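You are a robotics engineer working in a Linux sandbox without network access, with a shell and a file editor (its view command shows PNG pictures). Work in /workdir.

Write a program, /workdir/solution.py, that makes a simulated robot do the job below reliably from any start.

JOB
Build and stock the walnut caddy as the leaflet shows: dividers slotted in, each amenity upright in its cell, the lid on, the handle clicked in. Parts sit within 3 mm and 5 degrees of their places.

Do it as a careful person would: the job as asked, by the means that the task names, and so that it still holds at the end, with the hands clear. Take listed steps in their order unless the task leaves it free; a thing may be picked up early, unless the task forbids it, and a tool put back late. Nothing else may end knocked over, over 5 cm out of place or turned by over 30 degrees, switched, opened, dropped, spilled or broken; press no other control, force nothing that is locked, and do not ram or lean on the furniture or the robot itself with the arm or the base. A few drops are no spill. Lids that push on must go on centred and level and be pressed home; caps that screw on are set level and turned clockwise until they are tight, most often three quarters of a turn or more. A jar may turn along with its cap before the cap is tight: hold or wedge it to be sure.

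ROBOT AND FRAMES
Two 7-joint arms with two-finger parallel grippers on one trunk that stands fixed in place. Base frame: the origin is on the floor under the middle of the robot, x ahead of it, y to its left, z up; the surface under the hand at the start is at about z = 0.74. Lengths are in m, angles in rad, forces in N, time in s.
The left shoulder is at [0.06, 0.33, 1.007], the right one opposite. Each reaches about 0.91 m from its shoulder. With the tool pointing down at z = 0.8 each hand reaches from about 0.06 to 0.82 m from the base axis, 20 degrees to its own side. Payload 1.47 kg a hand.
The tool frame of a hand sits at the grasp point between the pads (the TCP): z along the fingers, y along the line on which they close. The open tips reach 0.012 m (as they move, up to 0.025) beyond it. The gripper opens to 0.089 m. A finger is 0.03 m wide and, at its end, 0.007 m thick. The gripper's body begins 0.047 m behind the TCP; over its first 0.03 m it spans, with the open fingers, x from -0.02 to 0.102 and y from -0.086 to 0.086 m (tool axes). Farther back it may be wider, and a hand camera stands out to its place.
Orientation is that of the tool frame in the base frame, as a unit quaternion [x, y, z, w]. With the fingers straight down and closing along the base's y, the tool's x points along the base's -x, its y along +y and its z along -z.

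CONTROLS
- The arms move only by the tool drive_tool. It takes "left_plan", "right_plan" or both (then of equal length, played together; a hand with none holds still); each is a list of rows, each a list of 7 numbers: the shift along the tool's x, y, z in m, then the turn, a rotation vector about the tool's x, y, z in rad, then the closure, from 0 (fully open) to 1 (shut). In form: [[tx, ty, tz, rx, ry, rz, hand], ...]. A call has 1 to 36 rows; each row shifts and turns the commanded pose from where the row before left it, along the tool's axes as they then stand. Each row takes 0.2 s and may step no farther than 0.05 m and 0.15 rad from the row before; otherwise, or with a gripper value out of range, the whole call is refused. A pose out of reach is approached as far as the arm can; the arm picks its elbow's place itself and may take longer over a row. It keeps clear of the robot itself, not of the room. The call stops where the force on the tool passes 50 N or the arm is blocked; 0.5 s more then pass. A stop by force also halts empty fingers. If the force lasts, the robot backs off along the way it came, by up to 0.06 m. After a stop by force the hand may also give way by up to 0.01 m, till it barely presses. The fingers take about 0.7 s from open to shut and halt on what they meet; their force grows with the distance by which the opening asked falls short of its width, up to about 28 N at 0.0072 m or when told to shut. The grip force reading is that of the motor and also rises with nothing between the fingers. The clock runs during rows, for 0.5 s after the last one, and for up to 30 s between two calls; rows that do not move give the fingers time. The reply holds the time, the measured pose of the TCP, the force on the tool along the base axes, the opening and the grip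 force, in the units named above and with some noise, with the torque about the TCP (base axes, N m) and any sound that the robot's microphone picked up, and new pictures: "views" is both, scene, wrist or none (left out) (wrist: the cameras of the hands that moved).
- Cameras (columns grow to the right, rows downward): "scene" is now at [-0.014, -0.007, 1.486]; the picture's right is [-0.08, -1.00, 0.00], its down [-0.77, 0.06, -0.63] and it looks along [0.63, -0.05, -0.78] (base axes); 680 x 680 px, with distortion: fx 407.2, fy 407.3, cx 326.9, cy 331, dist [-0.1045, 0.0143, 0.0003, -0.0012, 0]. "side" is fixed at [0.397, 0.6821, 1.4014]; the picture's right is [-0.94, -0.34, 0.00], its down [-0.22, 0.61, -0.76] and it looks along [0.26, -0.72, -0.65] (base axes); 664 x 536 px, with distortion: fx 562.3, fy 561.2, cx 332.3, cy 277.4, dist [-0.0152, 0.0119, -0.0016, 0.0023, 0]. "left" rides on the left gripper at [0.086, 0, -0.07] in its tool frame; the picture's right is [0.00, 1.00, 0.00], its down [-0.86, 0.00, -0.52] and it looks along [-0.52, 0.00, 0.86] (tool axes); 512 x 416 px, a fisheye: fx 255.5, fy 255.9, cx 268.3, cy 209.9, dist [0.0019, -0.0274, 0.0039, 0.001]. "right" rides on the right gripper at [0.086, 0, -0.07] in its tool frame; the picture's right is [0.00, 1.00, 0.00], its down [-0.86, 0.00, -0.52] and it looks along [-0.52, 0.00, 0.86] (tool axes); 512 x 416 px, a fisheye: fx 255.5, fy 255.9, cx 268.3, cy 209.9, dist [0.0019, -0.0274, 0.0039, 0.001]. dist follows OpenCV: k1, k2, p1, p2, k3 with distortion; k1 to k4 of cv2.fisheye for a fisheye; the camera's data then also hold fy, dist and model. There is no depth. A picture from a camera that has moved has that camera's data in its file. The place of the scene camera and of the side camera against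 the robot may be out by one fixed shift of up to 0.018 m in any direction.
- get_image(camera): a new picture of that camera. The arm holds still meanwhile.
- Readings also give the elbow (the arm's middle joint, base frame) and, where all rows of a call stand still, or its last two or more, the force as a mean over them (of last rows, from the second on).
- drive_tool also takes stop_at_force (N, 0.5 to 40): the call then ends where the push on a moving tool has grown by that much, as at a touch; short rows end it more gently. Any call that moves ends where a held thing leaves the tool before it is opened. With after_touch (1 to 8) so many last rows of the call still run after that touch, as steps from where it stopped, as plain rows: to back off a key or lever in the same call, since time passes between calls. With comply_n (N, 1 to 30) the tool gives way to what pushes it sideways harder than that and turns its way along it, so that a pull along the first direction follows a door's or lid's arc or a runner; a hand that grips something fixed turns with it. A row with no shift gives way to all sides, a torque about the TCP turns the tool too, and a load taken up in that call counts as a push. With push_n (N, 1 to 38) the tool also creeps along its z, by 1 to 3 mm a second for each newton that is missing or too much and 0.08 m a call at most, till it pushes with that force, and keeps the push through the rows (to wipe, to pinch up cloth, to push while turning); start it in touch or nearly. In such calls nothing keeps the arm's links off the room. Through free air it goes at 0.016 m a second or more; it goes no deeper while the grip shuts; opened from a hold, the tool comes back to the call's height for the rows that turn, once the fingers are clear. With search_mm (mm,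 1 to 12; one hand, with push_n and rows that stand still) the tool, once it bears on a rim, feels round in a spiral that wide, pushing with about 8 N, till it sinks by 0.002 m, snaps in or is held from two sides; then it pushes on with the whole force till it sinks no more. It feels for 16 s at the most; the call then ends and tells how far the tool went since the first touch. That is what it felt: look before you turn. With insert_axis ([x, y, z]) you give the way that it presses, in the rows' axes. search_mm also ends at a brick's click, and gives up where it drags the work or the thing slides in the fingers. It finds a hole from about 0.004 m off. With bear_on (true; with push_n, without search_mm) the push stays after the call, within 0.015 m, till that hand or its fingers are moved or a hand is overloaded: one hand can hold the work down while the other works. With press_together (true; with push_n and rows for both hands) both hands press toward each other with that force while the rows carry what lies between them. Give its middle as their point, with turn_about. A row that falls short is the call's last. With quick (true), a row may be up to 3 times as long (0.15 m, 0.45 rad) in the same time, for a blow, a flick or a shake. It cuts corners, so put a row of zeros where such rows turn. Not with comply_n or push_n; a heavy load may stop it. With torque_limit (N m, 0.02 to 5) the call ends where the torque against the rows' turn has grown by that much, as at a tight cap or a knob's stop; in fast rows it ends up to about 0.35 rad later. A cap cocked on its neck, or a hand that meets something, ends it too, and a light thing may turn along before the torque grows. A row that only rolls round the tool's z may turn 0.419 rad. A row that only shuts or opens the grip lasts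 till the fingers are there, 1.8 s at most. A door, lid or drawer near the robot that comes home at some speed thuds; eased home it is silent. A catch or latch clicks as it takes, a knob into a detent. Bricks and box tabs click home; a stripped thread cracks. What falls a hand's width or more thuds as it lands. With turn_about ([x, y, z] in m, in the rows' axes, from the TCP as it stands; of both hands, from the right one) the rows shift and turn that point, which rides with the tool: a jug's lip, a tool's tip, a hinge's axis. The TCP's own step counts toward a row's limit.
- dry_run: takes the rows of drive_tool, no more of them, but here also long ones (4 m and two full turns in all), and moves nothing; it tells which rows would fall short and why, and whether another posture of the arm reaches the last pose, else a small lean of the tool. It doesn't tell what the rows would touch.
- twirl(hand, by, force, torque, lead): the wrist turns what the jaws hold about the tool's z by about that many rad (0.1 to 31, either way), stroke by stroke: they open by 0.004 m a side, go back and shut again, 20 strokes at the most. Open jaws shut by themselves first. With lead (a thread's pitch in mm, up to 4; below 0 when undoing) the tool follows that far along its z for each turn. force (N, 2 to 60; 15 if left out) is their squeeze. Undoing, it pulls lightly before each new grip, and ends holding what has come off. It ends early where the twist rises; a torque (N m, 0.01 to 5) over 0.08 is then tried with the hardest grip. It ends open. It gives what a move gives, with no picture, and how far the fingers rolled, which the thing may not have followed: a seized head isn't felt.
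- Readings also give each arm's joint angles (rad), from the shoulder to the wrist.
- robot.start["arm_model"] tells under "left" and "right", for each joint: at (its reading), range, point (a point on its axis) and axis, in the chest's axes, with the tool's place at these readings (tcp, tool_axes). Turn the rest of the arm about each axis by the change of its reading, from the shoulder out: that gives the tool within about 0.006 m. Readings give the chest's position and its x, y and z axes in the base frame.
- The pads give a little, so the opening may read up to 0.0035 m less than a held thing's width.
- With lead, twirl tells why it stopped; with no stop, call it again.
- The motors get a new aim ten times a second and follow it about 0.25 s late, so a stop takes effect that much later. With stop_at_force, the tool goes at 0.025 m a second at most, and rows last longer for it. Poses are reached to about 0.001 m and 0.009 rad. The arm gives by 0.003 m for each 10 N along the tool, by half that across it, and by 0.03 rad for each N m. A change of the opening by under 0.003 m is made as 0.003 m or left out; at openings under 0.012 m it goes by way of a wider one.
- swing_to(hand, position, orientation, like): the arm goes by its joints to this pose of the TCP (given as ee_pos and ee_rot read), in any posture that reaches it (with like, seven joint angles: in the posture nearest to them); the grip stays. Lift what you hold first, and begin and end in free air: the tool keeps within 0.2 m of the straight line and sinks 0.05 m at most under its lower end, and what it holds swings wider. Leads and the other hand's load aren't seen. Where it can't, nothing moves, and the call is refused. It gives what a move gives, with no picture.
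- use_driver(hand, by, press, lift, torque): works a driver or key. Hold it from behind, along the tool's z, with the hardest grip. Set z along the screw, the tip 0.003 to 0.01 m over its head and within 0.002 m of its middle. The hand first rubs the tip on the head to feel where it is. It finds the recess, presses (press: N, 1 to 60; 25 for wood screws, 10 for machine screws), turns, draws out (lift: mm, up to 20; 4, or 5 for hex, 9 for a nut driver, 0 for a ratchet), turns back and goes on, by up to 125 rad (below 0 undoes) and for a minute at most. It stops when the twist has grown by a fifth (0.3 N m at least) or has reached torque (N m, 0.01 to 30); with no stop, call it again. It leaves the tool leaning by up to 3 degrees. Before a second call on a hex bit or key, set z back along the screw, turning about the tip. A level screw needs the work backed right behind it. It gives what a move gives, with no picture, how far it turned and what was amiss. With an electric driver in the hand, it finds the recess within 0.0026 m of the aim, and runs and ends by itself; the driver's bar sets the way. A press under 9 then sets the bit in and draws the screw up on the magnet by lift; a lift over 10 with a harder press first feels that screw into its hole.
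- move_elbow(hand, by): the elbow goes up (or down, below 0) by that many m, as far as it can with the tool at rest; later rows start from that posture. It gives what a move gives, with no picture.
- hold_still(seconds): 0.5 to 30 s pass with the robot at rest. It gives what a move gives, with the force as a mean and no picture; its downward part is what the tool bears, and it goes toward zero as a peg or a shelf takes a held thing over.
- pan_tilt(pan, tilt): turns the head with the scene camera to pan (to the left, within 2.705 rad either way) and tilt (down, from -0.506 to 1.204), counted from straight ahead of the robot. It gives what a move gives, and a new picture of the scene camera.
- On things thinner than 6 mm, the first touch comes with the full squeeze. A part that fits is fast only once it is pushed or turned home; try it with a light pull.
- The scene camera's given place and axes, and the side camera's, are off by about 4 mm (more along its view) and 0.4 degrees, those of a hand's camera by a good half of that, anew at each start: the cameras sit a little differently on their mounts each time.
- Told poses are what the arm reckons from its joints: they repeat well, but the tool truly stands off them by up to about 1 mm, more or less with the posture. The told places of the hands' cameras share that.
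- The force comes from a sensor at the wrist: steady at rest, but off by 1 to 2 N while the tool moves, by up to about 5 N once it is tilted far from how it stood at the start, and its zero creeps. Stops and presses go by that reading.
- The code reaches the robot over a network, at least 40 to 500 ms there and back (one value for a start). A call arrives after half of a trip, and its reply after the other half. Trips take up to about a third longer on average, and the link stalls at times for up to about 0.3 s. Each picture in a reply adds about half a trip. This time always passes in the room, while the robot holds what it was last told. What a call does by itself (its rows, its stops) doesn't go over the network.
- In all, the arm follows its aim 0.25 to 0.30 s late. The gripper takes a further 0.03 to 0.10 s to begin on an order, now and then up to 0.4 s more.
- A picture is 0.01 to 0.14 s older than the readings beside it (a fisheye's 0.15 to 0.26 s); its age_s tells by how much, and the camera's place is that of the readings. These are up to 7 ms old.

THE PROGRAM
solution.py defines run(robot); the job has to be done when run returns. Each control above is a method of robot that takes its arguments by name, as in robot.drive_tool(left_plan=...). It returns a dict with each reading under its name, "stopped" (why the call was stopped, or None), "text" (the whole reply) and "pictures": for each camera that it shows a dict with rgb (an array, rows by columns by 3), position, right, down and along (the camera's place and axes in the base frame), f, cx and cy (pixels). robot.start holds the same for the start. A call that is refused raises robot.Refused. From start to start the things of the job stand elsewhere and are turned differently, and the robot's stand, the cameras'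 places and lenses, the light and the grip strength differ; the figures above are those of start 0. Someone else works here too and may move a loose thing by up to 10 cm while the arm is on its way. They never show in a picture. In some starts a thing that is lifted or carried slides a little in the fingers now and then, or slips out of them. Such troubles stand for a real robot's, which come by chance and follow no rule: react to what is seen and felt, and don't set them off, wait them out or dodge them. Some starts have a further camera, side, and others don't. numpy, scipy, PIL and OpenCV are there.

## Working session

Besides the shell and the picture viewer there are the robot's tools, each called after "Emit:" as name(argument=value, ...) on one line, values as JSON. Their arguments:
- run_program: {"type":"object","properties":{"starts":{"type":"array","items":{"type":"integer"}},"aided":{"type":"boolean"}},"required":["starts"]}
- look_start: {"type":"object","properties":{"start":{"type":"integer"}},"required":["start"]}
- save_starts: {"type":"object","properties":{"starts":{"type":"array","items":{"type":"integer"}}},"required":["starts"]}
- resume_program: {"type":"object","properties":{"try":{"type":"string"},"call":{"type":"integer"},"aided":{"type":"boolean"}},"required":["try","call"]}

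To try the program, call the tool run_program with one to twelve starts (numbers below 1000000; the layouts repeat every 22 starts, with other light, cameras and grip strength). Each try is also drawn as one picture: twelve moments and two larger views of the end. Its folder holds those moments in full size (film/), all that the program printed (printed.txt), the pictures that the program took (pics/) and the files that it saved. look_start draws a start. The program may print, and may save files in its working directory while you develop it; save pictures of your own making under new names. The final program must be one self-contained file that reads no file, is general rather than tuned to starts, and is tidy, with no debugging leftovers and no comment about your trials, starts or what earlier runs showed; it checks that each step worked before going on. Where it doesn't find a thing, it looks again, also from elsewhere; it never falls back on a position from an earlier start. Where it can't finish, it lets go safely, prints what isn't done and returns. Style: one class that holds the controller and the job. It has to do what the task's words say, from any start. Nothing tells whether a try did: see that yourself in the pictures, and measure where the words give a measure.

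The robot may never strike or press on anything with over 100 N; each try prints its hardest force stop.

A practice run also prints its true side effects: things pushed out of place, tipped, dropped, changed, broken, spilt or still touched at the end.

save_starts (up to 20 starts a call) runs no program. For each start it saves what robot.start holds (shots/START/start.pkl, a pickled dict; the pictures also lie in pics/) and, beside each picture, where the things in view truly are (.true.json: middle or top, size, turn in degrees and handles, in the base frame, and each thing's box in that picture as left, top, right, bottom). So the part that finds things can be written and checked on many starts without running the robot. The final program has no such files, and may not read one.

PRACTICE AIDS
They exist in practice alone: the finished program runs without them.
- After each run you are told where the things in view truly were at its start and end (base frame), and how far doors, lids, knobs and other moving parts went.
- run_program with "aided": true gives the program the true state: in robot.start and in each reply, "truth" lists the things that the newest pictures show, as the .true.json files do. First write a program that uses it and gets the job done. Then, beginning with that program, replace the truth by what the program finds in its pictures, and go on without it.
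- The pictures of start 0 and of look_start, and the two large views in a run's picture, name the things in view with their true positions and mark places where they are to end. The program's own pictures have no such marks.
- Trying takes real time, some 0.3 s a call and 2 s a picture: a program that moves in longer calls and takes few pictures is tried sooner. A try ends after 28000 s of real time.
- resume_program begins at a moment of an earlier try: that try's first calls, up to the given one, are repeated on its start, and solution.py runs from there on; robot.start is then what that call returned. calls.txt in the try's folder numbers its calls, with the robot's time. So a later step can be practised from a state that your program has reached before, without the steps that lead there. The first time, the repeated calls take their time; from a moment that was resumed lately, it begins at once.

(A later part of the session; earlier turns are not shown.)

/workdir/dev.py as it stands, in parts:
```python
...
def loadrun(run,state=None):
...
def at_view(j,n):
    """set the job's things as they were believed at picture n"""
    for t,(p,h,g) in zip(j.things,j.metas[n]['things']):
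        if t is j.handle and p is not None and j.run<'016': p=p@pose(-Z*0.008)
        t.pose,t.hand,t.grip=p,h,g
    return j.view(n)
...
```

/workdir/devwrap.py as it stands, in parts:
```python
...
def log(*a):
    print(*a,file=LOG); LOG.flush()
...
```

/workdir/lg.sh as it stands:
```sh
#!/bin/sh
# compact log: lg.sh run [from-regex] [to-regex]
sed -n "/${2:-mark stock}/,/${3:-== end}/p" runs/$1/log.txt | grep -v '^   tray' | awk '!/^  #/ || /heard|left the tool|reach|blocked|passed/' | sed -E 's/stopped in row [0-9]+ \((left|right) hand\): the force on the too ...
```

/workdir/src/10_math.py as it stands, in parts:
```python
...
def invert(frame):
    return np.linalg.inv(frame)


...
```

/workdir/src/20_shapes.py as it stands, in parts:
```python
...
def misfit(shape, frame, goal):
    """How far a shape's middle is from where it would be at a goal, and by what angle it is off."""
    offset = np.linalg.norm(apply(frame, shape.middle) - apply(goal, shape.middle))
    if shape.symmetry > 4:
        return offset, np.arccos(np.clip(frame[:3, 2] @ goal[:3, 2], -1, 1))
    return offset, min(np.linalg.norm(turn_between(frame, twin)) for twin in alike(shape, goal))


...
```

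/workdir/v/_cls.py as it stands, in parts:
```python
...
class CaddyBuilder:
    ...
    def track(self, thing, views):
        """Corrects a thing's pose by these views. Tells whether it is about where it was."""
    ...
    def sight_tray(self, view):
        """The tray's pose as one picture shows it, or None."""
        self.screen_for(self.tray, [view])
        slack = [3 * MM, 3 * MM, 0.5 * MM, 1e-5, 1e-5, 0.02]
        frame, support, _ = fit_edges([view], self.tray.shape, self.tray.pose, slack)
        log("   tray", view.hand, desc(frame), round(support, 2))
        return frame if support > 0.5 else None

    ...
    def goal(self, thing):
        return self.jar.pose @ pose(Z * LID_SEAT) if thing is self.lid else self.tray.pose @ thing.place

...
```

View /workdir/runs/017_start27/film.png

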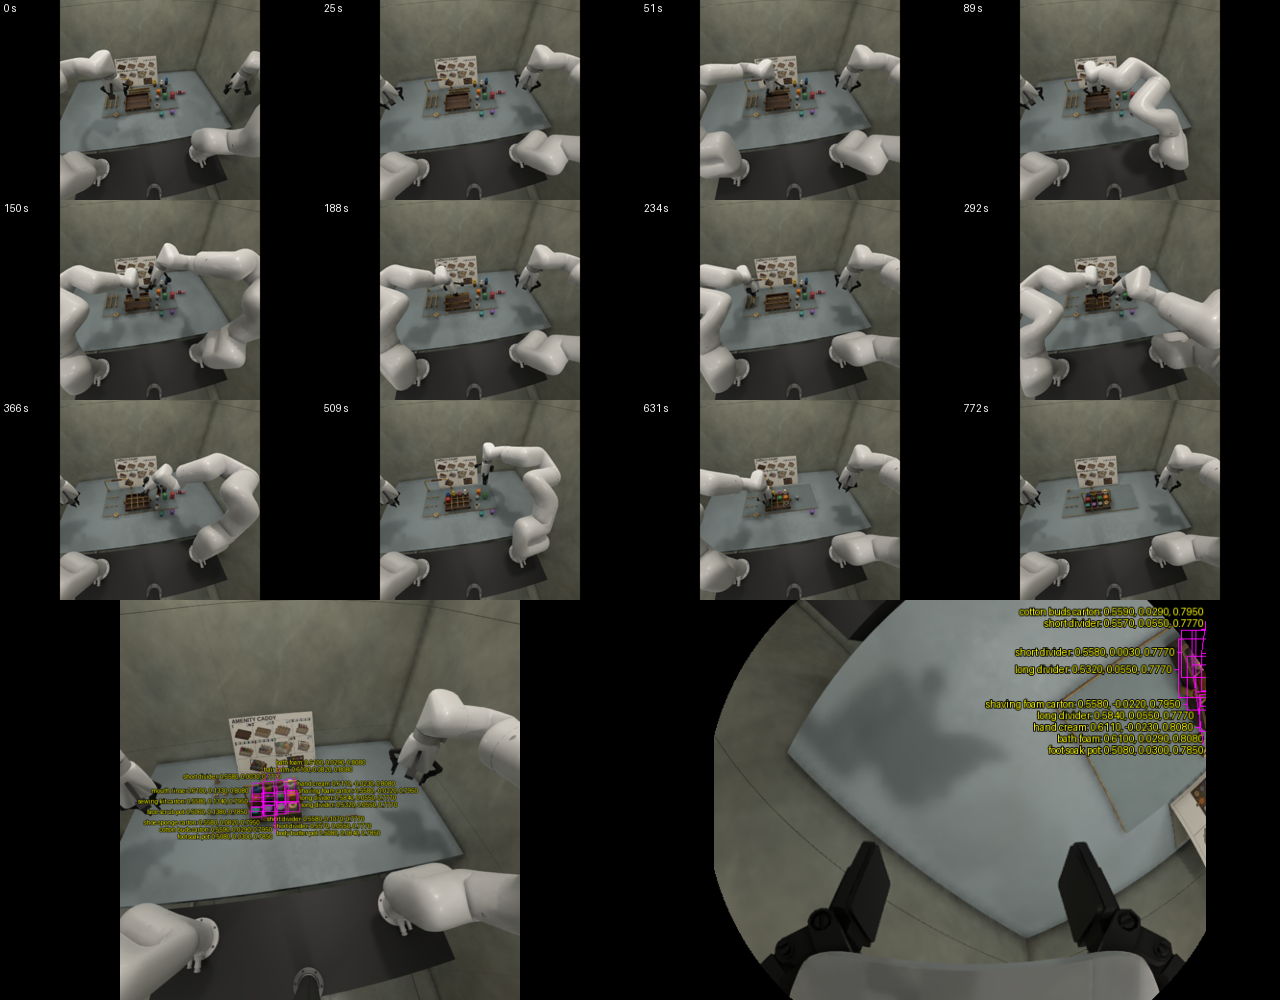

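```bash
cd /workdir && W=190 ./lg.sh 017_start31 | grep -v -E '^   (grip|misfit|load)' | awk 'NR<140' | cut -c1-170
```

```text
== mark stock call 55 t106 cpu 33
 plan long divider True l (sl0 w2.0 r12.9)>(sl0 w2.1 r12.7) c0.1 g22
   track long divider [0.6789 0.0369 0.7523] tilt 0.2 yaw 89.9 1.1 moved [-0.4  1.6  0. ]
   slot 0 1 [ 0.4  1.9 24.1]
   slot 0 -1 [ 0.5  1.4 30.4]
   slot 1 1 [ 0.1 -0.4 13.9]
   slot -1 -1 [-0.1 -1.4 14. ]
   slot 1 -1 [-1.3 -1.6 14.1]
   slot -1 1 [ 2.2 -1.5 13.8]
   slot 0 1 [ 0.3  1.2 24.3]
   slot 0 -1 [ 0.1 -1.3 16.2]
   slot 1 1 [-1.   1.  16.3]
   slot -1 -1 [ 0.4 -0.6 16.2]
   slot 1 -1 [-0.8 -0.6 16.2]
   slot -1 1 [ 0.9 -0.8 16.3]
   slot 0 1 [ 0.6  1.3 21.2]
   slot 0 -1 [-1.1  0.9 18.6]
   slot 1 1 [-0.6  0.9 18.6]
   slot -1 -1 [-0.3  0.4 29.9]
   slot 1 -1 [-0.2  0.2 18.3]
   slot -1 1 [ 1.  -1.9 18.4]
   find long divider 2 [0.5299 0.0492 0.7796] tilt 8.4 yaw 90.2 1.2
 plan long divider True l (sl8 w2.0 r26.5)>(sl0 w2.1 r12.7) c0.3 g22
   track long divider [0.5306 0.0500 0.7797] tilt 8.6 yaw 90.1 1.1 moved [0.7 0.8 0. ]
   slot 0 1 [0.6 1.5 0.1]
   track long divider [0.5298 0.0563 0.7634] tilt 0.3 yaw 90.3 1.08 moved [-0.6 -1.1  0. ]
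== mark long divider call 187 t462 cpu 36
 plan long divider True l (sl15 w1.9 r5.1)>(sl15 w2.0 r8.8) c0.8 g22
   track long divider [0.7169 0.0343 0.7522] tilt 0.1 yaw 90.0 1.02 moved [-0.4 -0.7  0. ]
   slot 0 1 [ 0.1  0.8 -0.6]
   track long divider [0.5815 0.0567 0.7640] tilt 0.1 yaw 90.3 1.0 moved [-0.3 -0.6  0. ]
== mark long divider call 207 t511 cpu 37
 plan short divider True l (sl0 w3.3 r13.3)>(sl0 w3.7 r8.7) c0.3 g22
   track short divider [0.6033 0.2548 0.7524] tilt 0.0 yaw 0.1 1.09 moved [-0.4 -0.9  0. ]
   slot 0 1 [-0.3  0.2 -0.5]
   track short divider [0.5562 0.0037 0.7638] tilt 0.1 yaw -179.7 0.99 moved [-0.2 -0.3  0. ]
== mark short divider call 228 t565 cpu 38
 plan short divider True l (sl0 w3.2 r14.3)>(sl0 w3.7 r8.7) c0.3 g22
   track short divider [0.6041 0.2997 0.7534] tilt 0.1 yaw 0.1 1.11 moved [0.2 0.2 0. ]
   slot 0 1 [-0.5  0.  24.9]
   slot 0 -1 [-1.   0.2 -0.9]
   track short divider [0.5551 0.0555 0.7641] tilt 0.5 yaw -179.8 0.97 moved [-0.1 -0.3  0. ]
== mark short divider call 252 t626 cpu 38
 plan short divider True l (sl0 w3.1 r11.5)>(sl0 w3.6 r8.8) c0.3 g22
   track short divider [0.6038 0.3446 0.7506] tilt 0.1 yaw 0.1 1.08 moved [-0.4 -1.9  0. ]
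   slot 0 1 [-0.2 -0.2 -0.5]
   track short divider [0.5544 0.1075 0.7643] tilt 0.4 yaw -179.7 0.96 moved [-0.1 -0.2  0. ]
== mark short divider call 272 t677 cpu 39
 plan mouth rinse True r (sl10 w0.9 r30.0)>(sl10 w0.7 r30.0) c0.5 g22
   track mouth rinse [0.7583 -0.2866 0.7530] tilt 0.1 yaw 0.0 1.04 moved [-0.5  0.8 -0. ]
   in [0. 0. 0.] [-0.1 -0.4  1. ]
   track mouth rinse [0.6067 0.1344 0.7619] tilt 0.2 yaw 0.3 1.07 moved [ 0.3  0.4 -0. ]
== mark mouth rinse call 289 t721 cpu 39
 plan hair balm True r (sl10 w0.9 r30.0)>(sl10 w1.0 r13.1) c0.4 g22
   track hair balm [0.7302 -0.1278 0.7525] tilt 0.1 yaw 0.0 1.1 moved [-0.8  0.6 -0. ]
   in [0. 0. 0.] [0.3 0.  0.9]
   track hair balm [0.6079 0.0830 0.7616] tilt 0.1 yaw -14.8 1.06 moved [ 0.4  0.6 -0. ]
== mark hair balm call 302 t747 cpu 40
 plan bath foam True r (sl0 w0.9 r30.0)>(sl0 w0.8 r13.5) c0.1 g22
   track bath foam [0.6833 -0.2791 0.7520] tilt 0.2 yaw -0.0 1.1 moved [-1.   0.1 -0. ]
   in [0. 0. 0.] [0.9 0.4 0.5]
   track bath foam [0.6082 0.0317 0.7616] tilt 0.2 yaw -14.8 1.03 moved [ 0.2  0.7 -0. ]
== mark bath foam call 315 t775 cpu 40
 plan hand cream True r (sl10 w0.8 r30.0)>(sl10 w0.8 r14.5) c0.4 g22
   track hand cream [0.7544 -0.1958 0.7525] tilt 0.1 yaw -0.0 1.0 moved [-0.6  0.3 -0. ]
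   in [0. 0. 0.] [-0.   0.1  0.6]
   track hand cream [0.6074 -0.0208 0.7618] tilt 0.2 yaw -14.7 0.96 moved [ 0.1  0.8 -0. ]
== mark hand cream call 328 t802 cpu 41
 plan sewing kit True r (sl0 w1.7 r30.0)>(sl0 w0.7 r24.7) c0.2 g22
   track sewing kit [0.5847 -0.3026 0.7516] tilt 0.1 yaw -2.1 1.19 moved [-0.   0.2 -0. ]
   in [0. 0. 0.] [ 0.1  1.3 -0. ]
   track sewing kit [0.5551 0.1352 0.7615] tilt 0.1 yaw 0.4 0.92 moved [-0.2 -0.2 -0. ]
== mark sewing kit call 341 t833 cpu 41
 plan shoe sponge True r (sl0 w1.0 r11.2)>(sl0 w0.7 r1.1) c0.1 g22
   track shoe sponge [0.6311 -0.2091 0.7515] tilt 0.2 yaw 46.9 1.07 moved [ 0.   0.1 -0. ]
   in [0. 0. 0.] [ 0.3  0.6 -0. ]
   track shoe sponge [0.5550 0.0828 0.7617] tilt 0.1 yaw 0.6 0.73 moved [-0.5  0.2 -0. ]
== mark shoe sponge call 354 t862 cpu 42
 plan cotton buds True r (sl0 w1.8 r30.0)>(sl0 w2.2 r1.8) c0.2 g22
   track cotton buds [0.5688 -0.1996 0.7522] tilt 0.2 yaw 2.9 1.17 moved [-0.1  0.7 -0. ]
   in [0. 0. 0.] [-0.2 -0.2  0.4]
   track cotton buds [0.5545 0.0300 0.7618] tilt 0.2 yaw -90.0 0.95 moved [-0.7  0.1  0. ]
== mark cotton buds call 367 t889 cpu 42
 plan shaving foam True r (sl0 w1.8 r30.0)>(sl0 w2.1 r1.6) c0.2 g22
   track shaving foam [0.6496 -0.1280 0.7511] tilt 0.1 yaw 8.4 1.24 moved [-0.9  1.4 -0. ]
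   in [0. 0. 0.] [ 0.2  0.7 -0.7]
   track shaving foam [0.5556 -0.0209 0.7617] tilt 0.1 yaw -89.7 0.95 moved [-0.2  0.2 -0. ]
== mark shaving foam call 380 t916 cpu 43
 plan cream jar True r (sl0 w0.9 r17.6)>(sl0 w0.9 r5.6) c0.1 g22
   track cream jar [0.4221 -0.2860 0.7393] tilt 0.1 yaw 0.0 1.1 moved [0.5 0.1 0. ]
   in [0. 0. 0.] [ 0.3  0.2 -0.6]
   track cream jar [0.5036 -0.0219 0.7620] tilt 0.4 yaw -14.8 0.93 moved [-0.4 -0.1  0. ]
== mark cream jar call 393 t943 cpu 43
 plan face scrub True l (sl0 w0.7 r30.0)>(sl0 w0.7 r7.8) c0.0 g22
   track face scrub [0.4625 -0.2209 0.7526] tilt 0.0 yaw -0.0 1.05 moved [-1.7 -0.1  0. ]
   in [0. 0. 0.] [ 1.1  0.4 -0.3]
   track face scrub [0.5036 0.1341 0.7628] tilt 0.2 yaw 15.1 1.02 moved [-0.1 -0.1  0. ]
== mark face scrub call 408 t978 cpu 44
 plan body butter True r (sl0 w0.9 r30.0)>(sl0 w0.7 r2.0) c0.1 g22
   track body butter [0.4032 -0.0911 0.7399] tilt 0.1 yaw -0.0 1.03 moved [ 0.8  0.6 -0. ]
   find body butter 2 [0.3897 -0.0363 0.7393] tilt 0.0 yaw -0.0 1.21
 plan body butter True r (sl0 w0.7 r30.0)>(sl0 w0.7 r2.0) c0.0 g22
   track body butter [0.3896 -0.0365 0.7393] tilt 0.0 yaw 0.0 1.06 moved [-0.1 -0.3 -0. ]
   in [0. 0. 0.] [ 0.1  0.5 -0.8]
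   track body butter [0.5033 0.0824 0.7620] tilt 0.1 yaw 0.5 0.95 moved [-0.1  0.1 -0. ]
== mark body butter call 432 t1028 cpu 45
 plan foot soak True r (sl0 w0.6 r23.6)>(sl0 w0.7 r1.6) c0.1 g22
   track foot soak [0.5683 -0.1279 0.7516] tilt 0.1 yaw 0.0 0.8 moved [-0.4  0.9  0. ]
   in [0. 0. 0.] [ 1.   0.9 -0.5]
   track foot soak [0.5042 0.0308 0.7620] tilt 0.3 yaw 0.1 0.82 moved [-0.3 -0.3 -0. ]
== mark foot soak call 445 t1054 cpu 46
 plan lid True l (sl0 w0.8 r14.8)>(sl0 w0.7 r7.0) c0.1 g22
   track lid [0.4554 0.2361 0.7525] tilt 0.0 yaw 0.0 1.02 moved [0.4 0.  0. ]
   in [0. 0. 0.] [1.9 0.3 7.3]
   in [1.3 0.  0. ] [ 1.2 -0.1  0.7]
   track lid [0.5055 -0.0228 0.7990] tilt 0.1 yaw 0.5 0.88 moved [0.3 0.2 0. ]
 plan lid True l (sl0 w0.7 r6.5)>(sl0 w0.7 r7.0) c0.0 g22
   track lid [0.5053 -0.0227 0.7990] tilt 0.1 yaw 0.5 0.91 moved [-0.2  0.1  0. ]
   in [0. 0. 0.] [ 0.1 -0.6 -0.8]
   track lid [0.5036 -0.0227 0.8000] tilt 0.2 yaw 0.3 0.87 moved [0.  0.1 0. ]
== mark lid call 477 t1114 cpu 47
 plan handle True l (sl12 w1.7 r30.0)>(sl12 w2.1 r30.0) c0.6 g22
   track handle [0.7542 0.2331 0.7527] tilt 0.1 yaw 90.0 1.05 moved [ 0.1 -1.4 -0. ]
   in [0. 0. 0.] [-0.4 -0.1 -0.2]
   click 20 False
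   click 37 False
   in [0. 0. 0.] [-0.7  1.3 -0.2]
   click 20 False
   click 37 False
   in [0. 0. 0.] [-1.1  0.  23.3]
   in [1.8 0.  0. ] [ 1.8  1.  23.6]
   in [-1.8  0.   0. ] [-1.8  0.5 24.3]
   in [0.9 1.6 0. ] [0.9 1.1 1.3]
   click 20 False
   click 37 False
  #533 t1251 drive l [0.5356, 0.0566, 0.8848]  F [-7.7, 1.9, 2.1] gap 0.0896 1.0  heard: snap 
   find handle 2 [0.6261 0.0441 0.7690] tilt 17.3 yaw 71.6 0.43
   find handle 10 [0.5862 0.0399 0.7696] tilt 5.7 yaw -79.8 0.59
   find handle 2 [0.5898 0.0372 0.7702] tilt 5.7 yaw -76.8 0.56
```

```bash
cd /workdir && sed -n '/plan handle/,/#540/p' runs/017_start31/log.txt | grep -v '^   tray' | sed -E 's/stopped in row [0-9]+ \((left|right) hand\): the force on the tool changed[^|]*got/STOP/g; s/ \[[-0-9., ]{35,}\]$//' | cut -c1-190 | head -64; echo; sed -n '/plan handle/,/mark handle/p' runs/017_start27/log.txt | tail -12| sed -E 's/stopped in row [0-9]+ \((left|right) hand\): the force on the tool changed[^|]*got/STOP/g; s/ \[[-0-9., ]{35,}\]$//' | cut -c1-190
```

```text
 plan handle True l (sl12 w1.7 r30.0)>(sl12 w2.1 r30.0) c0.6 g22
  #478 t1120 drive l [0.7517, 0.2352, 0.9574] e[-0.5 0.6 -0.1|2 -4 -2] F [-0.6, 0.0, -0.4] gap 0.0405 0.1   
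   track handle [0.7542 0.2331 0.7527] tilt 0.1 az -20 yaw 90.0 1.05 moved [ 0.1 -1.4 -0. ]
  #480 t1122 drive l [0.7522, 0.2333, 0.9274] e[-0.4 0.3 -0.1|1 -1 -2] F [0.0, 0.0, -0.4] gap 0.0405 0.1   
  #481 t1124 drive l [0.7521, 0.2337, 0.8975] e[-0.5 0.7 -0.0|1 -1 -2] F [-0.4, 0.1, -0.2] gap 0.0405 0.0   
  #482 t1126 drive l [0.7522, 0.2337, 0.8977] e[-0.4 0.7 0.2|1 -1 -1] F [-0.3, 0.2, -0.2] gap 0.0172 28.3   
   grip 0.0172 28.3 [-0.3  0.2 -0.2]
  #483 t1130 drive l [0.7518, 0.2337, 1.0179] e[-0.8 0.7 0.4|1 -1 -2] F [-0.4, 0.0, -1.4] gap 0.0172 28.1   
  #484 t1133 drive l [0.5517, 0.0568, 1.0179] e[-1.0 0.2 0.4|2 3 3] F [-0.1, -0.2, -1.0] gap 0.0172 27.8   
  #486 t1140 swing r [0.4238, -0.0729, 1.0298]  F [-0.6, 0.3, -0.3] gap 0.0432 0.1   
  #487 t1142 drive r [0.4237, -0.0732, 1.0339] e[-0.1 -0.1 -0.1|1 0 1] F [-0.6, 0.3, -0.1] gap 0.0887 0.1   
   load right shift [-0.2  1.   0.8] turn [ 0.8 -0.1  0.2] 0.85 1.08
  #489 t1146 drive l [0.5523, 0.0563, 0.9446] e[-1.0 0.0 0.2|-3 -1 0] F [-0.3, 0.4, -0.7] gap 0.0172 27.8   
  #490 t1150 drive l [0.5528, 0.0558, 0.9127] e[-0.5 -0.5 2.8|2 -1 -0] F [-0.1, -0.2, -0.1] gap 0.0172 27.6 STOP
   in [0. 0. 0.] [-0.4 -0.1 -0.2]
  #491 t1153 drive l [0.554, 0.0548, 0.913] e[1.2 -1.0 17.3|-1 -1 -0] F [-1.0, 0.0, 1.2] gap 0.0172 28.2 STOP
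  #492 t1155 drive l [0.553, 0.0558, 0.9128] e[-1.0 1.0 -0.2|-3 -3 1] F [0.5, -0.4, -0.3] gap 0.0172 27.8   
  #493 t1157 drive l [0.5532, 0.0559, 0.9168] e[-0.8 1.1 -1.2|-1 1 -0] F [0.1, -0.5, -1.2] gap 0.0172 28.3   
   click 20 False
  #494 t1161 drive l [0.5537, 0.0552, 0.9126] e[-0.3 0.4 11.6|-3 -6 1] F [-5.8, 2.9, 18.4] gap 0.0172 28.1   
  #495 t1163 drive l [0.5527, 0.0558, 0.9124] e[-1.0 0.6 -0.2|0 -3 -3] F [1.1, -1.3, 2.4] gap 0.0172 28.4   
  #496 t1166 drive l [0.5525, 0.0561, 0.9166] e[-1.2 0.9 -1.0|-1 -4 -0] F [-0.3, -0.3, -1.4] gap 0.0172 27.6   
   click 37 False
  #497 t1168 drive l [0.5525, 0.0568, 0.9597] e[-1.2 1.6 -1.2|0 -3 0] F [-0.1, 0.0, -1.5] gap 0.0172 28.0   
  #498 t1169 drive l [0.5527, 0.0577, 0.9603] e[-0.6 1.4 -0.6|-0 -1 -2] F [-0.4, 0.0, -0.8] gap 0.0172 27.9   
  #500 t1172 drive r [0.4671, -0.0288, 0.9432] e[-0.5 -0.5 -0.6|1 0 1] F [-0.9, 0.4, 0.1] gap 0.0887 0.0   
   load right shift [-0.7  0.9  0.3] turn [-0.   0.3  0.2] 0.76 1.01
  #502 t1174 drive l [0.5528, 0.0574, 0.9441] e[-1.5 1.7 -0.8|3 -3 3] F [-0.4, 0.1, -0.9] gap 0.0172 27.5   
  #503 t1179 drive l [0.5533, 0.0564, 0.9132] e[-1.0 0.7 2.8|4 -2 2] F [-0.2, -0.2, 0.0] gap 0.0172 27.9 STOP
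   in [0. 0. 0.] [-0.7  1.3 -0.2]
  #504 t1182 drive l [0.5533, 0.0558, 0.9124] e[0.0 -0.6 16.2|-1 -4 -3] F [-0.9, -0.7, 0.7] gap 0.0172 27.8 STOP
  #505 t1183 drive l [0.5528, 0.0563, 0.9128] e[-0.5 0.5 0.4|-4 -1 -0] F [1.0, -2.0, 0.0] gap 0.0172 28.1   
  #506 t1186 drive l [0.5525, 0.0567, 0.9166] e[-0.8 0.9 -0.8|-3 6 3] F [-0.5, -0.1, -0.8] gap 0.0172 28.4   
   click 20 False
  #507 t1190 drive l [0.5539, 0.0554, 0.9119] e[0.6 -0.4 11.5|-3 -3 -0] F [-5.8, 1.5, 17.9] gap 0.0177 28.3   
  #508 t1192 drive l [0.5537, 0.0557, 0.9122] e[-0.2 0.3 0.3|1 1 0] F [-1.1, -0.9, 2.6] gap 0.0172 27.6   
  #509 t1194 drive l [0.5534, 0.0564, 0.9163] e[-0.5 1.0 -0.6|-3 6 1] F [-0.6, 0.0, -1.1] gap 0.0172 27.8   
   click 37 False
  #510 t1196 drive l [0.5539, 0.0565, 0.9607] e[0.0 1.1 -0.7|-3 6 1] F [-0.6, 0.0, -1.2] gap 0.0177 27.6   
  #511 t1198 drive l [0.554, 0.0565, 0.9604] e[-0.3 0.8 -1.0|-1 6 -0] F [-0.7, -0.1, -1.0] gap 0.0177 27.9   
  #513 t1200 drive r [0.467, -0.0288, 0.9433] e[-0.1 -0.1 -0.1|1 0 1] F [-0.9, 0.4, -0.1] gap 0.0887 0.0   
   load right shift [ 1.   0.2 -0.7] turn [0.2 0.  0.4] 0.8 1.02
  #515 t1202 drive l [0.5551, 0.0577, 0.9431] e[0.0 1.1 -1.0|0 10 2] F [-0.4, 0.3, -1.0] gap 0.0172 28.0   
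  #516 t1205 drive l [0.5553, 0.0571, 0.9359] e[0.2 0.5 26.3|-4 9 -1] F [0.5, -0.6, -0.9] gap 0.0172 27.6 STOP
   in [0. 0. 0.] [-1.1  0.  23.3]
  #517 t1206 drive l [0.5567, 0.0575, 0.9436] e[-0.2 0.9 -0.5|6 -1 -0] F [-0.5, 0.1, -1.2] gap 0.0172 28.5   
  #518 t1208 drive l [0.5569, 0.0573, 0.9362] e[0.0 0.7 26.6|2 0 2] F [-0.8, 0.2, -0.6] gap 0.0172 28.0 STOP
   in [1.8 0.  0. ] [ 1.8  1.  23.6]
  #519 t1210 drive l [0.553, 0.0567, 0.9442] e[-0.3 0.1 0.1|2 0 -1] F [0.1, -0.2, -1.0] gap 0.0172 27.8   
  #520 t1212 drive l [0.5529, 0.0563, 0.9369] e[-0.4 -0.3 27.3|5 -2 -1] F [0.3, -0.3, 0.1] gap 0.0172 27.9 STOP
   in [-1.8  0.   0. ] [-1.8  0.5 24.3]
  #521 t1213 drive l [0.5563, 0.0584, 0.9439] e[0.3 0.3 -0.2|-2 -1 0] F [-0.1, 0.0, -0.9] gap 0.0172 27.4   
  #522 t1218 drive l [0.5556, 0.0577, 0.9139] e[-0.4 -0.4 4.3|-1 -3 -3] F [-0.8, -0.1, 0.4] gap 0.0177 28.3 STOP
   in [0.9 1.6 0. ] [0.9 1.1 1.3]
  #523 t1221 drive l [0.5549, 0.0553, 0.9123] e[-0.7 -2.4 15.4|-8 -6 -4] F [-4.4, 0.6, 3.4] gap 0.0177 28.1 STOP
  #524 t1223 drive l [0.5549, 0.0553, 0.9123] e[0.0 0.0 0.0|1 -1 0] F [-4.0, 0.5, 3.2] gap 0.0177 28.4   
  #525 t1225 drive l [0.5563, 0.0554, 0.9154] e[1.4 0.1 -1.9|-0 3 -0] F [-1.6, 0.0, -1.7] gap 0.0177 28.1   
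   click 20 False
  #526 t1229 drive l [0.5575, 0.0553, 0.9108] e[2.6 0.0 10.5|-7 -10 -2] F [-6.4, 3.2, 16.4] gap 0.0177 27.8   
  #527 t1231 drive l [0.5578, 0.0552, 0.911] e[0.3 -0.1 0.2|2 4 -1] F [-5.4, 1.0, 3.7] gap 0.0177 28.2   
  #528 t1234 drive l [0.5582, 0.0549, 0.9137] e[0.7 -0.4 -2.1|3 6 -3] F [-3.0, -0.6, -0.1] gap 0.0177 27.4   
   click 37 False
  #529 t1235 drive l [0.559, 0.0559, 0.9137] e[1.5 0.6 -2.1|2 -1 -3] F [-0.6, 0.3, -0.8] gap 0.0236 0.0   
  #530 t1237 drive l [0.5587, 0.0564, 0.974] e[1.2 1.1 -1.8|0 -3 -3] F [0.1, 0.0, -0.2] gap 0.0236 0.0   

  #363 t752 drive l [0.5563, 0.0541, 0.9117] e[-0.3 -0.6 3.4|1 -6 -2] F [0.1, 0.3, -0.1] gap 0.0173 28.3 STOP
   in [0. 0. 0.] [ 0.5 -0.5  0.4]
  #364 t755 drive l [0.5572, 0.0536, 0.9099] e[0.9 -0.5 15.2|-4 -4 -0] F [-3.2, 1.8, 1.1] gap 0.0173 28.0 STOP heard: snap | STOP
  #365 t756 drive l [0.5559, 0.0539, 0.9099] e[-1.3 0.3 0.0|0 0 0] F [-2.5, 1.0, -1.9] gap 0.0173 27.7   
  #366 t758 drive l [0.5559, 0.0539, 0.9099] e[-1.3 0.3 -5.0|3 3 0] F [-2.2, 0.8, -2.1] gap 0.0173 28.1 STOP
   click 20 True
  #367 t759 drive l [0.5569, 0.0541, 0.9098] e[1.0 0.2 -0.1|-0 8 -0] F [0.4, 0.2, -0.3] gap 0.0232 0.0   
  #368 t761 drive l [0.5563, 0.0545, 0.9696] e[0.4 0.6 -0.3|-0 8 -0] F [0.6, 0.2, -0.4] gap 0.0232 0.0   
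   tray left [0.5581 0.0549 0.7519] tilt 0.0 az 81 yaw -0.1 0.89
   track handle [0.5588 0.0530 0.7656] tilt 0.3 az 161 yaw 89.8 0.85 moved [ 0.1 -0.8  0. ]
   misfit handle 1.8 0.3
== mark handle call 369 t761 cpu 46
```

```bash
cd /workdir && cat > lgf.sh <<'EOF'
#!/bin/sh
# full log, compacted: lgf.sh run from-regex to-regex
sed -n "/$2/,/${3:-== end}/p" runs/$1/log.txt | sed -E 's/stopped in row [0-9]+ \((left|right) hand\): the force on the tool changed[^|]*got/STOP/g; s/ \[[-0-9., ]{35,}\]$//; s/ az -?[0-9]+//; s/, /,/g; s/ drive//; s/gap //; s/ +$//' | cut -c1-${W:-150} | head -${N:-60}
EOF
chmod +x lgf.sh; N=52 ./lgf.sh 017_start31 'mark stock'; grep -n '^tray' runs/017_*/log.txt
```

```text
== mark stock call 55 t106 cpu 33
   misfit long divider 149.0 0.1
 plan long divider True l (sl0 w2.0 r12.9)>(sl0 w2.1 r12.7) c0.1 g22
  #56 t140 r [0.476,0.0137,1.0304] e[-0.1 -0.6 0.4|4 0 -1] F [-0.2,0.3,0.2] 0.0887 0.0
  #57 t145 swing r [0.3998,-0.4197,1.0302]  F [0.0,0.2,0.0] 0.0887 0.1
  #58 t150 l [0.6795,0.035,0.8498] e[0.1 -0.2 -0.0|-4 2 1] F [0.2,0.1,0.0] 0.0257 0.0
   track long divider [0.6789 0.0369 0.7523] tilt 0.2 yaw 89.9 1.1 moved [-0.4  1.6  0. ]
  #60 t152 l [0.6789,0.0369,0.8197] e[-0.1 0.1 -0.1|-3 -1 4] F [0.1,0.5,-0.2] 0.0257 0.1
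  #61 t155 l [0.6785,0.0362,0.7897] e[-0.5 -0.6 -0.1|-3 -1 4] F [-0.1,0.1,-0.2] 0.0257 0.1
  #62 t156 l [0.679,0.0365,0.7898] e[-0.0 -0.3 -0.0|-3 -1 4] F [0.1,0.1,0.0] 0.0041 25.7
   grip 0.0041 25.7 [0.1 0.1 0. ]
  #63 t159 l [0.6791,0.0369,0.8498] e[0.1 0.1 -0.0|-3 -1 4] F [-0.1,0.0,-0.5] 0.0041 25.8
  #64 t162 l [0.5324,0.0549,0.8497] e[0.5 0.1 -0.1|-1 4 2] F [0.1,0.1,-0.5] 0.0041 26.1
   tray left [0.5568 0.0549 0.7535] tilt 0.0 yaw 0.1 0.85
  #66 t168 swing r [0.4989,-0.0705,1.03]  F [-0.3,0.1,-0.3] 0.0887 0.0
  #67 t170 r [0.4986,-0.0707,1.021] e[0.0 -0.0 0.3|-2 2 3] F [-0.3,0.1,-0.2] 0.0887 0.0
   tray right [0.5579 0.0549 0.7524] tilt 0.0 yaw -0.1 0.86
   load right shift [ 0.1 -0.1 -0. ] turn [ 0.3 -1.1 -0.1] 0.81 1.09
  #69 t172 l [0.5314,0.0551,0.8405] e[0.5 -0.4 0.5|-1 3 2] F [0.3,0.0,-0.3] 0.0041 26.0
  #70 t176 l [0.5308,0.0555,0.8312] e[-0.1 0.0 0.2|-1 3 2] F [-0.1,0.2,-0.7] 0.0041 26.1
  #71 t178 l [0.5307,0.0568,0.8311] e[-0.2 -1.3 0.1|-4 3 2] F [-0.4,-2.4,-0.2] 0.0041 26.0
  #72 t181 l [0.5313,0.0572,0.8251] e[0.4 1.0 1.1|-9 -0 1] F [0.0,0.3,-0.1] 0.0041 26.0 STOP
   slot 0 1 [ 0.4  1.9 24.1]
  #73 t183 l [0.5313,0.0547,0.8405] e[0.4 0.2 0.5|-2 -4 0] F [-0.3,0.2,-0.5] 0.0041 25.6
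  #74 t186 l [0.5312,0.0547,0.8314] e[0.3 0.2 0.4|-2 -4 0] F [-0.1,0.8,0.0] 0.0041 25.6 STOP
   slot 0 -1 [ 0.5  1.4 30.4]
  #75 t188 l [0.5307,0.0556,0.8399] e[0.8 0.1 -0.1|-3 1 -1] F [-0.2,-0.1,-0.6] 0.0041 26.2
  #76 t191 l [0.5295,0.0558,0.8306] e[-0.4 0.3 -0.4|-3 1 -1] F [0.1,0.5,-0.2] 0.0041 25.8
  #77 t194 l [0.5294,0.0564,0.8309] e[-0.5 -1.7 -0.1|-3 1 -1] F [0.3,-1.0,-0.5] 0.0041 25.7 STOP
  #78 t196 l [0.5301,0.0552,0.8257] e[0.7 0.7 1.7|-15 -4 -1] F [-0.9,0.9,2.9] 0.0041 25.5
  #79 t199 l [0.5309,0.055,0.8149] e[1.5 0.5 17.9|-8 -3 -2] F [1.5,0.0,-0.1] 0.0041 26.3 STOP
   slot 1 1 [ 0.1 -0.4 13.9]
  #80 t201 l [0.5301,0.0537,0.8398] e[-1.8 -0.8 -0.2|5 -0 -2] F [0.0,-0.1,-0.6] 0.0041 25.4
  #81 t205 l [0.5304,0.0543,0.8306] e[-1.5 -0.2 -0.4|5 -0 -2] F [0.0,0.0,-0.5] 0.0041 25.8
  #82 t207 l [0.5304,0.0517,0.831] e[-1.5 -0.2 -0.0|5 -0 -2] F [-0.2,-0.1,-0.7] 0.0041 25.9
  #83 t210 l [0.5303,0.0539,0.8234] e[-1.6 0.1 -0.6|8 3 -2] F [-0.1,0.0,-0.3] 0.0041 25.4
  #84 t213 l [0.5308,0.0537,0.815] e[-1.1 -0.1 18.0|-2 1 -2] F [-0.7,0.1,1.2] 0.0041 26.0 STOP
   slot -1 -1 [-0.1 -1.4 14. ]
  #85 t215 l [0.5299,0.0544,0.84] e[0.0 -0.1 -0.0|8 5 6] F [-0.1,-0.1,-0.1] 0.0041 25.9
  #86 t218 l [0.529,0.0542,0.8307] e[-0.9 -0.3 -0.3|8 5 6] F [-0.2,-0.5,-0.2] 0.0041 26.4
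  #87 t220 l [0.5292,0.0516,0.8306] e[-0.7 -0.3 -0.4|8 5 6] F [0.3,0.2,-0.6] 0.0041 25.5
  #88 t223 l [0.529,0.0543,0.8238] e[-0.9 0.5 -0.2|12 1 6] F [-0.3,-0.1,-0.6] 0.0041 26.1
  #89 t226 l [0.5296,0.0534,0.8151] e[-0.3 -0.4 18.1|1 1 2] F [-0.8,0.6,1.8] 0.0041 25.7 STOP
   slot 1 -1 [-1.3 -1.6 14.1]
  #90 t228 l [0.5313,0.0555,0.8397] e[-0.6 0.0 -0.3|7 0 2] F [0.3,0.0,-0.5] 0.0041 26.2
  #91 t231 l [0.5315,0.0564,0.831] e[-0.4 0.9 0.0|7 0 2] F [-0.2,-0.2,-0.3] 0.0041 26.1
  #92 t234 l [0.5313,0.057,0.8313] e[-0.6 -1.1 0.3|5 0 2] F [-0.3,-2.2,-0.2] 0.0041 26.4
  #93 t236 l [0.5313,0.0552,0.8246] e[-0.6 -1.0 0.6|9 4 -1] F [-0.5,-3.4,1.1] 0.0041 25.3
  #94 t239 l [0.533,0.0537,0.8148] e[1.1 -2.5 17.8|-5 -1 -5] F [-0.1,-1.8,-0.1] 0.0041 25.9 STOP
   slot -1 1 [ 2.2 -1.5 13.8]
  #95 t241 l [0.533,0.0537,0.8489] e[0.0 0.0 -0.1|0 0 0] F [0.1,0.0,-0.1] 0.0041 25.2
  #96 t243 l [0.5309,0.0548,0.8488] e[0.0 -0.2 -0.2|-5 -1 -5] F [0.2,0.1,-0.6] 0.0041 25.9
runs/017_start25/log.txt:34:tray [0.5583 0.0551 0.7516] tilt 0.0 az 12 yaw 0.1 {'left': array([ 0.0007, -0.0005,  0.0006, -0.0027, -0.0011,  0.0015]), 'right': array([-0.001 ,  0.0012,  0.003 , -0.0035, -0.0007,  0.0003])}
runs/017_start27/log.txt:34:tray [0.5583 0.0539 0.7511] tilt 0.0 az 89 yaw 0.0 {'left': array([-0.0013,  0.0023,  0.0054,  0.0017, -0.0022, -0.0014]), 'right': array([-0.0004,  0.0003, -0.0013,  0.0007, -0.0025, -0.004 ])}
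runs/017_start31/log.txt:34:tray [0.5579 0.0551 0.7517] tilt 0.0 az -5 yaw 0.0 {'left': array([-0.0037, -0.0029, -0.0039, -0.0053, -0.0012, -0.0005]), 'right': array([-0.0011, -0.0007, -0.0012, -0.0048,  0.0041, -0.0073])}
```

```bash
cd /workdir && W=190 ./lg.sh 017_start25 | grep -v -E '^   (grip|load)' | awk '/^== mark/{print; next} /plan|find|in \[|slot|click|#/{print; next} /misfit/{ if ($(NF-1)<20) print }' | cut -c1-130 | head -130
```

```text
== mark stock call 55 t92 cpu 34
 plan long divider True l (sl0 w2.0 r12.6)>(sl0 w2.1 r12.7) c0.1 g22
   slot 0 1 [0.6 0.9 0.8]
   misfit long divider 0.6 0.6
== mark long divider call 76 t169 cpu 34
 plan long divider True l (sl15 w1.9 r5.6)>(sl15 w1.9 r8.8) c0.8 g22
   slot 0 1 [-0.3  0.3  0.4]
   misfit long divider 0.6 0.4
== mark long divider call 96 t212 cpu 35
 plan short divider True l (sl0 w3.3 r12.7)>(sl0 w3.7 r8.5) c0.3 g22
   slot 0 1 [-0.8  0.  -0.7]
   misfit short divider 0.9 0.3
== mark short divider call 117 t262 cpu 36
 plan short divider True l (sl0 w3.2 r13.0)>(sl0 w3.6 r8.5) c0.3 g22
   slot 0 1 [ 0.2 -0.1  0.4]
   misfit short divider 0.5 0.2
== mark short divider call 137 t307 cpu 36
 plan short divider True l (sl0 w3.1 r12.6)>(sl0 w3.6 r8.4) c0.3 g22
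   slot 0 1 [-1.1 -0.5 -0.1]
   misfit short divider 0.6 0.3
== mark short divider call 158 t354 cpu 37
 plan mouth rinse True r (sl10 w2.7 r30.0)>(sl10 w2.8 r30.0) c0.5 g22
   in [0. 0. 0.] [ 0.7  1.  -0.2]
   misfit mouth rinse 2.1 0.2
 plan mouth rinse True l (sl0 w0.9 r30.0)>(sl0 w0.9 r30.0) c0.1 g22
   in [0. 0. 0.] [ 0.6 -0.2  0.9]
   misfit mouth rinse 1.1 0.3
== mark mouth rinse call 188 t415 cpu 38
 plan hair balm True r (sl10 w0.6 r30.0)>(sl10 w0.7 r15.0) c0.4 g22
   in [0. 0. 0.] [0.4 0.  0.4]
   misfit hair balm 1.1 0.1
== mark hair balm call 203 t443 cpu 38
 plan bath foam True r (sl0 w0.9 r30.0)>(sl0 w0.8 r13.5) c0.1 g22
   in [0. 0. 0.] [0.1 0.4 0.2]
   misfit bath foam 0.4 0.2
== mark bath foam call 216 t467 cpu 39
 plan hand cream True r (sl0 w0.7 r30.0)>(sl0 w0.8 r12.9) c0.2 g22
   in [0. 0. 0.] [1.  0.  0.1]
   misfit hand cream 0.9 0.2
== mark hand cream call 229 t490 cpu 39
 plan sewing kit True r (sl0 w1.8 r13.5)>(sl0 w0.7 r25.2) c0.2 g22
   in [0. 0. 0.] [-0.7 -0.  -0.9]
   misfit sewing kit 0.8 0.7
== mark sewing kit call 242 t515 cpu 40
 plan shoe sponge True r (sl0 w1.8 r17.2)>(sl0 w2.3 r1.8) c0.2 g22
   in [0. 0. 0.] [-0.2 -0.  -0.2]
   misfit shoe sponge 0.8 0.1
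== mark shoe sponge call 255 t541 cpu 40
 plan cotton buds True r (sl0 w2.6 r30.0)>(sl0 w2.2 r1.7) c0.2 g22
   in [0. 0. 0.] [-0.7  0.2 -1.4]
   misfit cotton buds 0.7 0.1
== mark cotton buds call 268 t564 cpu 41
 plan shaving foam True r (sl0 w1.8 r30.0)>(sl0 w2.1 r1.9) c0.2 g22
   in [0. 0. 0.] [ 0.6 -0.2 -0.9]
   misfit shaving foam 0.8 0.1
== mark shaving foam call 281 t588 cpu 41
 plan cream jar True r (sl0 w0.9 r30.0)>(sl0 w0.9 r5.0) c0.1 g22
   in [0. 0. 0.] [-0.1 -0.3 -0.5]
   misfit cream jar 0.3 0.4
== mark cream jar call 294 t611 cpu 41
 plan face scrub True l (sl0 w0.7 r30.0)>(sl0 w0.7 r7.2) c0.0 g22
   in [0. 0. 0.] [-0.5 -0.3 -0.5]
   misfit face scrub 1.8 0.1
== mark face scrub call 309 t640 cpu 42
 plan body butter False l (sl33 w1.3 r6.8)>(sl55 w1.4 r11.7) c2.8 g22
   in [0. 0. 0.] [-0.7 -0.6  0.6]
 plan body butter True l (sl0 w0.9 r30.0)>(sl0 w0.8 r1.3) c0.1 g22
   in [0. 0. 0.] [-0.1 -1.1 -0.1]
   misfit body butter 1.4 0.3
== mark body butter call 337 t691 cpu 43
 plan foot soak True r (sl0 w0.6 r21.5)>(sl0 w0.7 r1.7) c0.1 g22
   in [0. 0. 0.] [-0.5 -0.1 -0.8]
   misfit foot soak 0.6 0.0
== mark foot soak call 352 t720 cpu 44
 plan lid True l (sl0 w0.7 r13.6)>(sl0 w0.7 r7.0) c0.1 g22
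   in [0. 0. 0.] [-0.  -0.6 -1.2]
   misfit lid 0.7 0.2
== mark lid call 368 t748 cpu 45
 plan handle True l (sl12 w1.7 r30.0)>(sl12 w2.1 r30.0) c0.6 g22
   in [0. 0. 0.] [ 0.6  0.5 25.6]
   in [1.8 0.  0. ] [ 1.7 -1.  25.3]
   in [-1.8  0.   0. ] [-2.3  0.7 22.2]
   in [0.9 1.6 0. ] [ 0.4  3.4 26.5]
   in [-0.9 -1.6  0. ] [ 0.1 -2.5  1.5]
   click 20 False
   click 37 False
   in [0. 0. 0.] [ 0.2 -1.4  2.9]
   click 20 False
   click 37 False
   in [0. 0. 0.] [ 1.1 -0.4 25.2]
   in [1.8 0.  0. ] [ 1.6 -0.7 24.4]
   in [-1.8  0.   0. ] [-1.2  0.1  1. ]
   click 20 False
   click 37 False
   find handle 2 [0.6570 0.0440 0.7629] tilt 1.2 yaw -73.2 0.39
   find handle 10 [0.6515 0.0471 0.7622] tilt 1.2 yaw -71.3 0.19
   find handle 2 [0.5865 0.0580 0.7629] tilt 0.3 yaw -80.7 0.83
 plan handle True l (sl0 w2.2 r29.3)>(sl0 w2.1 r30.0) c0.2 g22
   in [0. 0. 0.] [ 0.8  0.1 -1.9]
   click 20 False
   click 37 True
   misfit handle 9.0 1.9
 plan handle True l (sl1 w2.1 r30.0)>(sl0 w2.1 r30.0) c0.2 g22
   in [0. 0. 0.] [ 1.6  0.1 18.2]
   in [1.8 0.  0. ] [ 1.3 -0.1 18.9]
   in [-1.8  0.   0. ] [-2.8 -0.6 27.1]
   in [0.9 1.6 0. ] [2.7 2.3 2.4]
   click 20 True
   misfit handle 6.1 1.2
 plan handle True l (sl1 w2.1 r30.0)>(sl0 w2.1 r30.0) c0.2 g22
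   in [0. 0. 0.] [-0.2 -0.5 -3.1]
   click 20 False
   click 37 True
   find handle 2 [0.5513 0.0701 0.7651] tilt 0.7 yaw 89.2 0.35
   find handle 10 [0.5835 0.0504 0.7922] tilt 0.1 yaw -87.3 0.41
   find handle 2 [0.5529 0.0766 0.7622] tilt 0.1 yaw -88.3 0.36
   find handle 10 [0.5836 0.0503 0.7915] tilt 0.0 yaw -87.9 0.4
   find handle 2 [0.5548 0.0772 0.7612] tilt 0.1 yaw -88.8 0.37
   find handle 10 [0.5835 0.0527 0.7902] tilt 0.1 yaw -86.5 0.42
== mark handle call 607 t1212 cpu 73
```

```bash
cd /workdir && cat > t.py <<'EOF'
from dev import *
import dev
dev.log=lambda *a:None
j=loadrun('017_start27')
for n in j.metas:
    if n<300: continue
    v=at_view(j,n); s=''
    tr=j.sight_tray(v)
    if tr is None: continue
    for t in j.amenities[4:12]:
        if t.hand or t.pose is None or misfit(t.shape,t.pose,j.goal(t))[0]>0.01: continue
        if j.track(t,[v]): s+=' %s %s %.2f'%(t.name[:5],((invert(tr@t.place)@t.pose)[:2,3]*1000).round(1),t.score)
    print(n,v.hand[0],s)
EOF
python t.py; N=22 ./lgf.sh 017_start27 'plan body butter'
```

```text
301 l  cotto [ 0.5 -0. ] 0.78 shavi [0.3 0.7] 0.93 cream [-0.1  0.8] 0.90
306 l  sewin [0.1 0.4] 0.92 cotto [0.4 0.1] 0.77 shavi [0.2 0.7] 0.92 face  [-0.5 -0.6] 1.04 cream [-0.2  0.9] 0.94
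310 r 
316 r  shavi [0.3 0.7] 0.88 face  [-0.3 -0.5] 0.91 cream [-0.1  0.9] 0.82
321 r  shoe  [-0.8  0.2] 0.56 shavi [-0.   0.8] 0.86 face  [-0.3  3.9] 0.96 body  [1.1 1. ] 0.98 cream [-0.2  0.9] 0.82
323 r  cotto [ 0.4 -0.8] 0.72 shavi [ 0.3 -0. ] 1.01 cream [0.1 0.3] 0.88
329 r  sewin [-0.2  0.5] 0.74 shavi [0.3 0.8] 0.65 face  [-0.3  3.6] 0.86 body  [1.2 0.7] 0.93 cream [-0.   0.8] 0.79
334 r  sewin [0.4 0.7] 0.79 cotto [0.4 0.7] 0.90 face  [-0.2  3.8] 0.88 body  [1.4 3.2] 0.90 foot  [1.7 0.8] 0.79 cream [0.  0.7] 0.81
338 l  sewin [0.6 0.6] 0.89 face  [-0.8  4.8] 1.09 body  [0.6 3.9] 0.86
344 l  sewin [0.5 1.3] 0.83 shoe  [-0.2  0.5] 0.67 cotto [0.5 0.1] 0.66 face  [-0.2  3.6] 0.81 body  [0.9 2.6] 0.86 foot  [1.5 0.6] 0.77 cream [0.1 0.9] 0.61
350 l  sewin [0.7 1.6] 0.82 shoe  [-0.1  0.7] 0.66 cotto [0.9 0.6] 0.66 shavi [0.7 0.6] 0.72 face  [-0.2  4.2] 0.85 body  [1.2 3.1] 0.87 foot  [1.9 1.2] 0.81
352 l 
358 l  sewin [-0.2  0.1] 0.75 shoe  [-0.5  0. ] 0.70 cotto [ 0.8 -0.1] 1.07 shavi [0.4 0.3] 0.97 face  [0.6 3.4] 0.95 body  [1.8 2.5] 0.98 foot  [1.8 0.2] 1.07
361 r  sewin [-1. -2.] 0.70 shoe  [-1.5 -1.9] 0.67 cotto [-0.3 -1.2] 0.78 shavi [-0.4 -0.3] 0.91 face  [-0.9  1.4] 0.82 body  [0.6 0.9] 0.93 foot  [ 1.  -0.3] 0.75
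369 l  shoe  [-0.7 -0.3] 0.61 cotto [0.8 0. ] 0.82 shavi [0.5 0.2] 0.92 face  [0.6 3. ] 0.90 body  [1.7 2.3] 0.94 foot  [1.8 0.1] 0.99
 plan body butter True r (sl0 w0.8 r30.0)>(sl0 w0.7 r1.6) c0.1 g22
  #307 t641 l [0.5054,0.1339,1.0305] e[0.0 1.2 0.5|0 0 0] F [0.4,0.2,-0.3] 0.0432 0.0
  #308 t643 swing l [0.4009,0.4191,1.0299]  F [0.3,0.2,-0.4] 0.0432 0.1
  #309 t646 r [0.4024,-0.232,0.8614] e[-0.1 0.5 0.5|3 -1 -3] F [0.0,0.3,-1.0] 0.06 0.0
   track body butter [0.4027 -0.2316 0.7398] tilt 0.0 yaw -0.0 1.08 moved [0.2 1.  0. ]
  #311 t648 r [0.4023,-0.2313,0.8315] e[-0.4 0.2 0.6|3 -1 -3] F [0.2,0.2,-0.9] 0.06 0.0
  #312 t650 r [0.4029,-0.2314,0.8015] e[0.2 0.1 0.6|3 -1 -3] F [0.3,0.3,-0.9] 0.06 0.1
  #313 t652 r [0.4029,-0.2314,0.8016] e[0.2 0.1 0.7|4 -1 -3] F [0.2,0.1,-0.7] 0.038 28.0
   grip 0.038 28.0 [ 0.2  0.1 -0.7]
  #314 t654 r [0.403,-0.2314,0.8855] e[0.3 0.1 0.6|3 -1 -3] F [0.4,0.2,-1.4] 0.038 28.4
  #315 t658 r [0.5067,0.0813,0.8853] e[0.7 0.4 0.4|2 2 -5] F [0.1,0.1,-1.5] 0.038 27.8
   tray right [0.5582 0.0543 0.7515] tilt 0.0 yaw 0.1 0.79
   load right shift [ 0.3  0.  -0.1] turn [ 0.3 -0.9  0. ] 0.53 0.99
  #317 t660 r [0.5075,0.0807,0.8585] e[1.2 0.5 0.3|2 2 1] F [0.2,0.2,-1.6] 0.038 28.0
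  #318 t664 r [0.5077,0.081,0.8233] e[1.4 0.8 3.1|4 2 1] F [-0.2,-0.5,1.8] 0.038 28.0
   in [0. 0. 0.] [1.3 1.  0.1]
  #319 t665 r [0.5078,0.0811,0.8212] e[1.5 0.9 1.0|4 2 1] F [0.2,0.0,-0.8] 0.0423 0.1
  #320 t667 r [0.5069,0.0806,0.8811] e[0.6 0.4 0.9|4 2 1] F [0.2,0.0,-0.9] 0.0423 0.1
   tray right [0.5583 0.0544 0.7513] tilt 0.0 yaw 0.1 0.76
   track body butter [0.5074 0.0814 0.7615] tilt 0.3 yaw 0.1 0.98 moved [-0.1  0.1 -0. ]
   misfit body butter 1.5 0.3
== mark body butter call 321 t667 cpu 44
```

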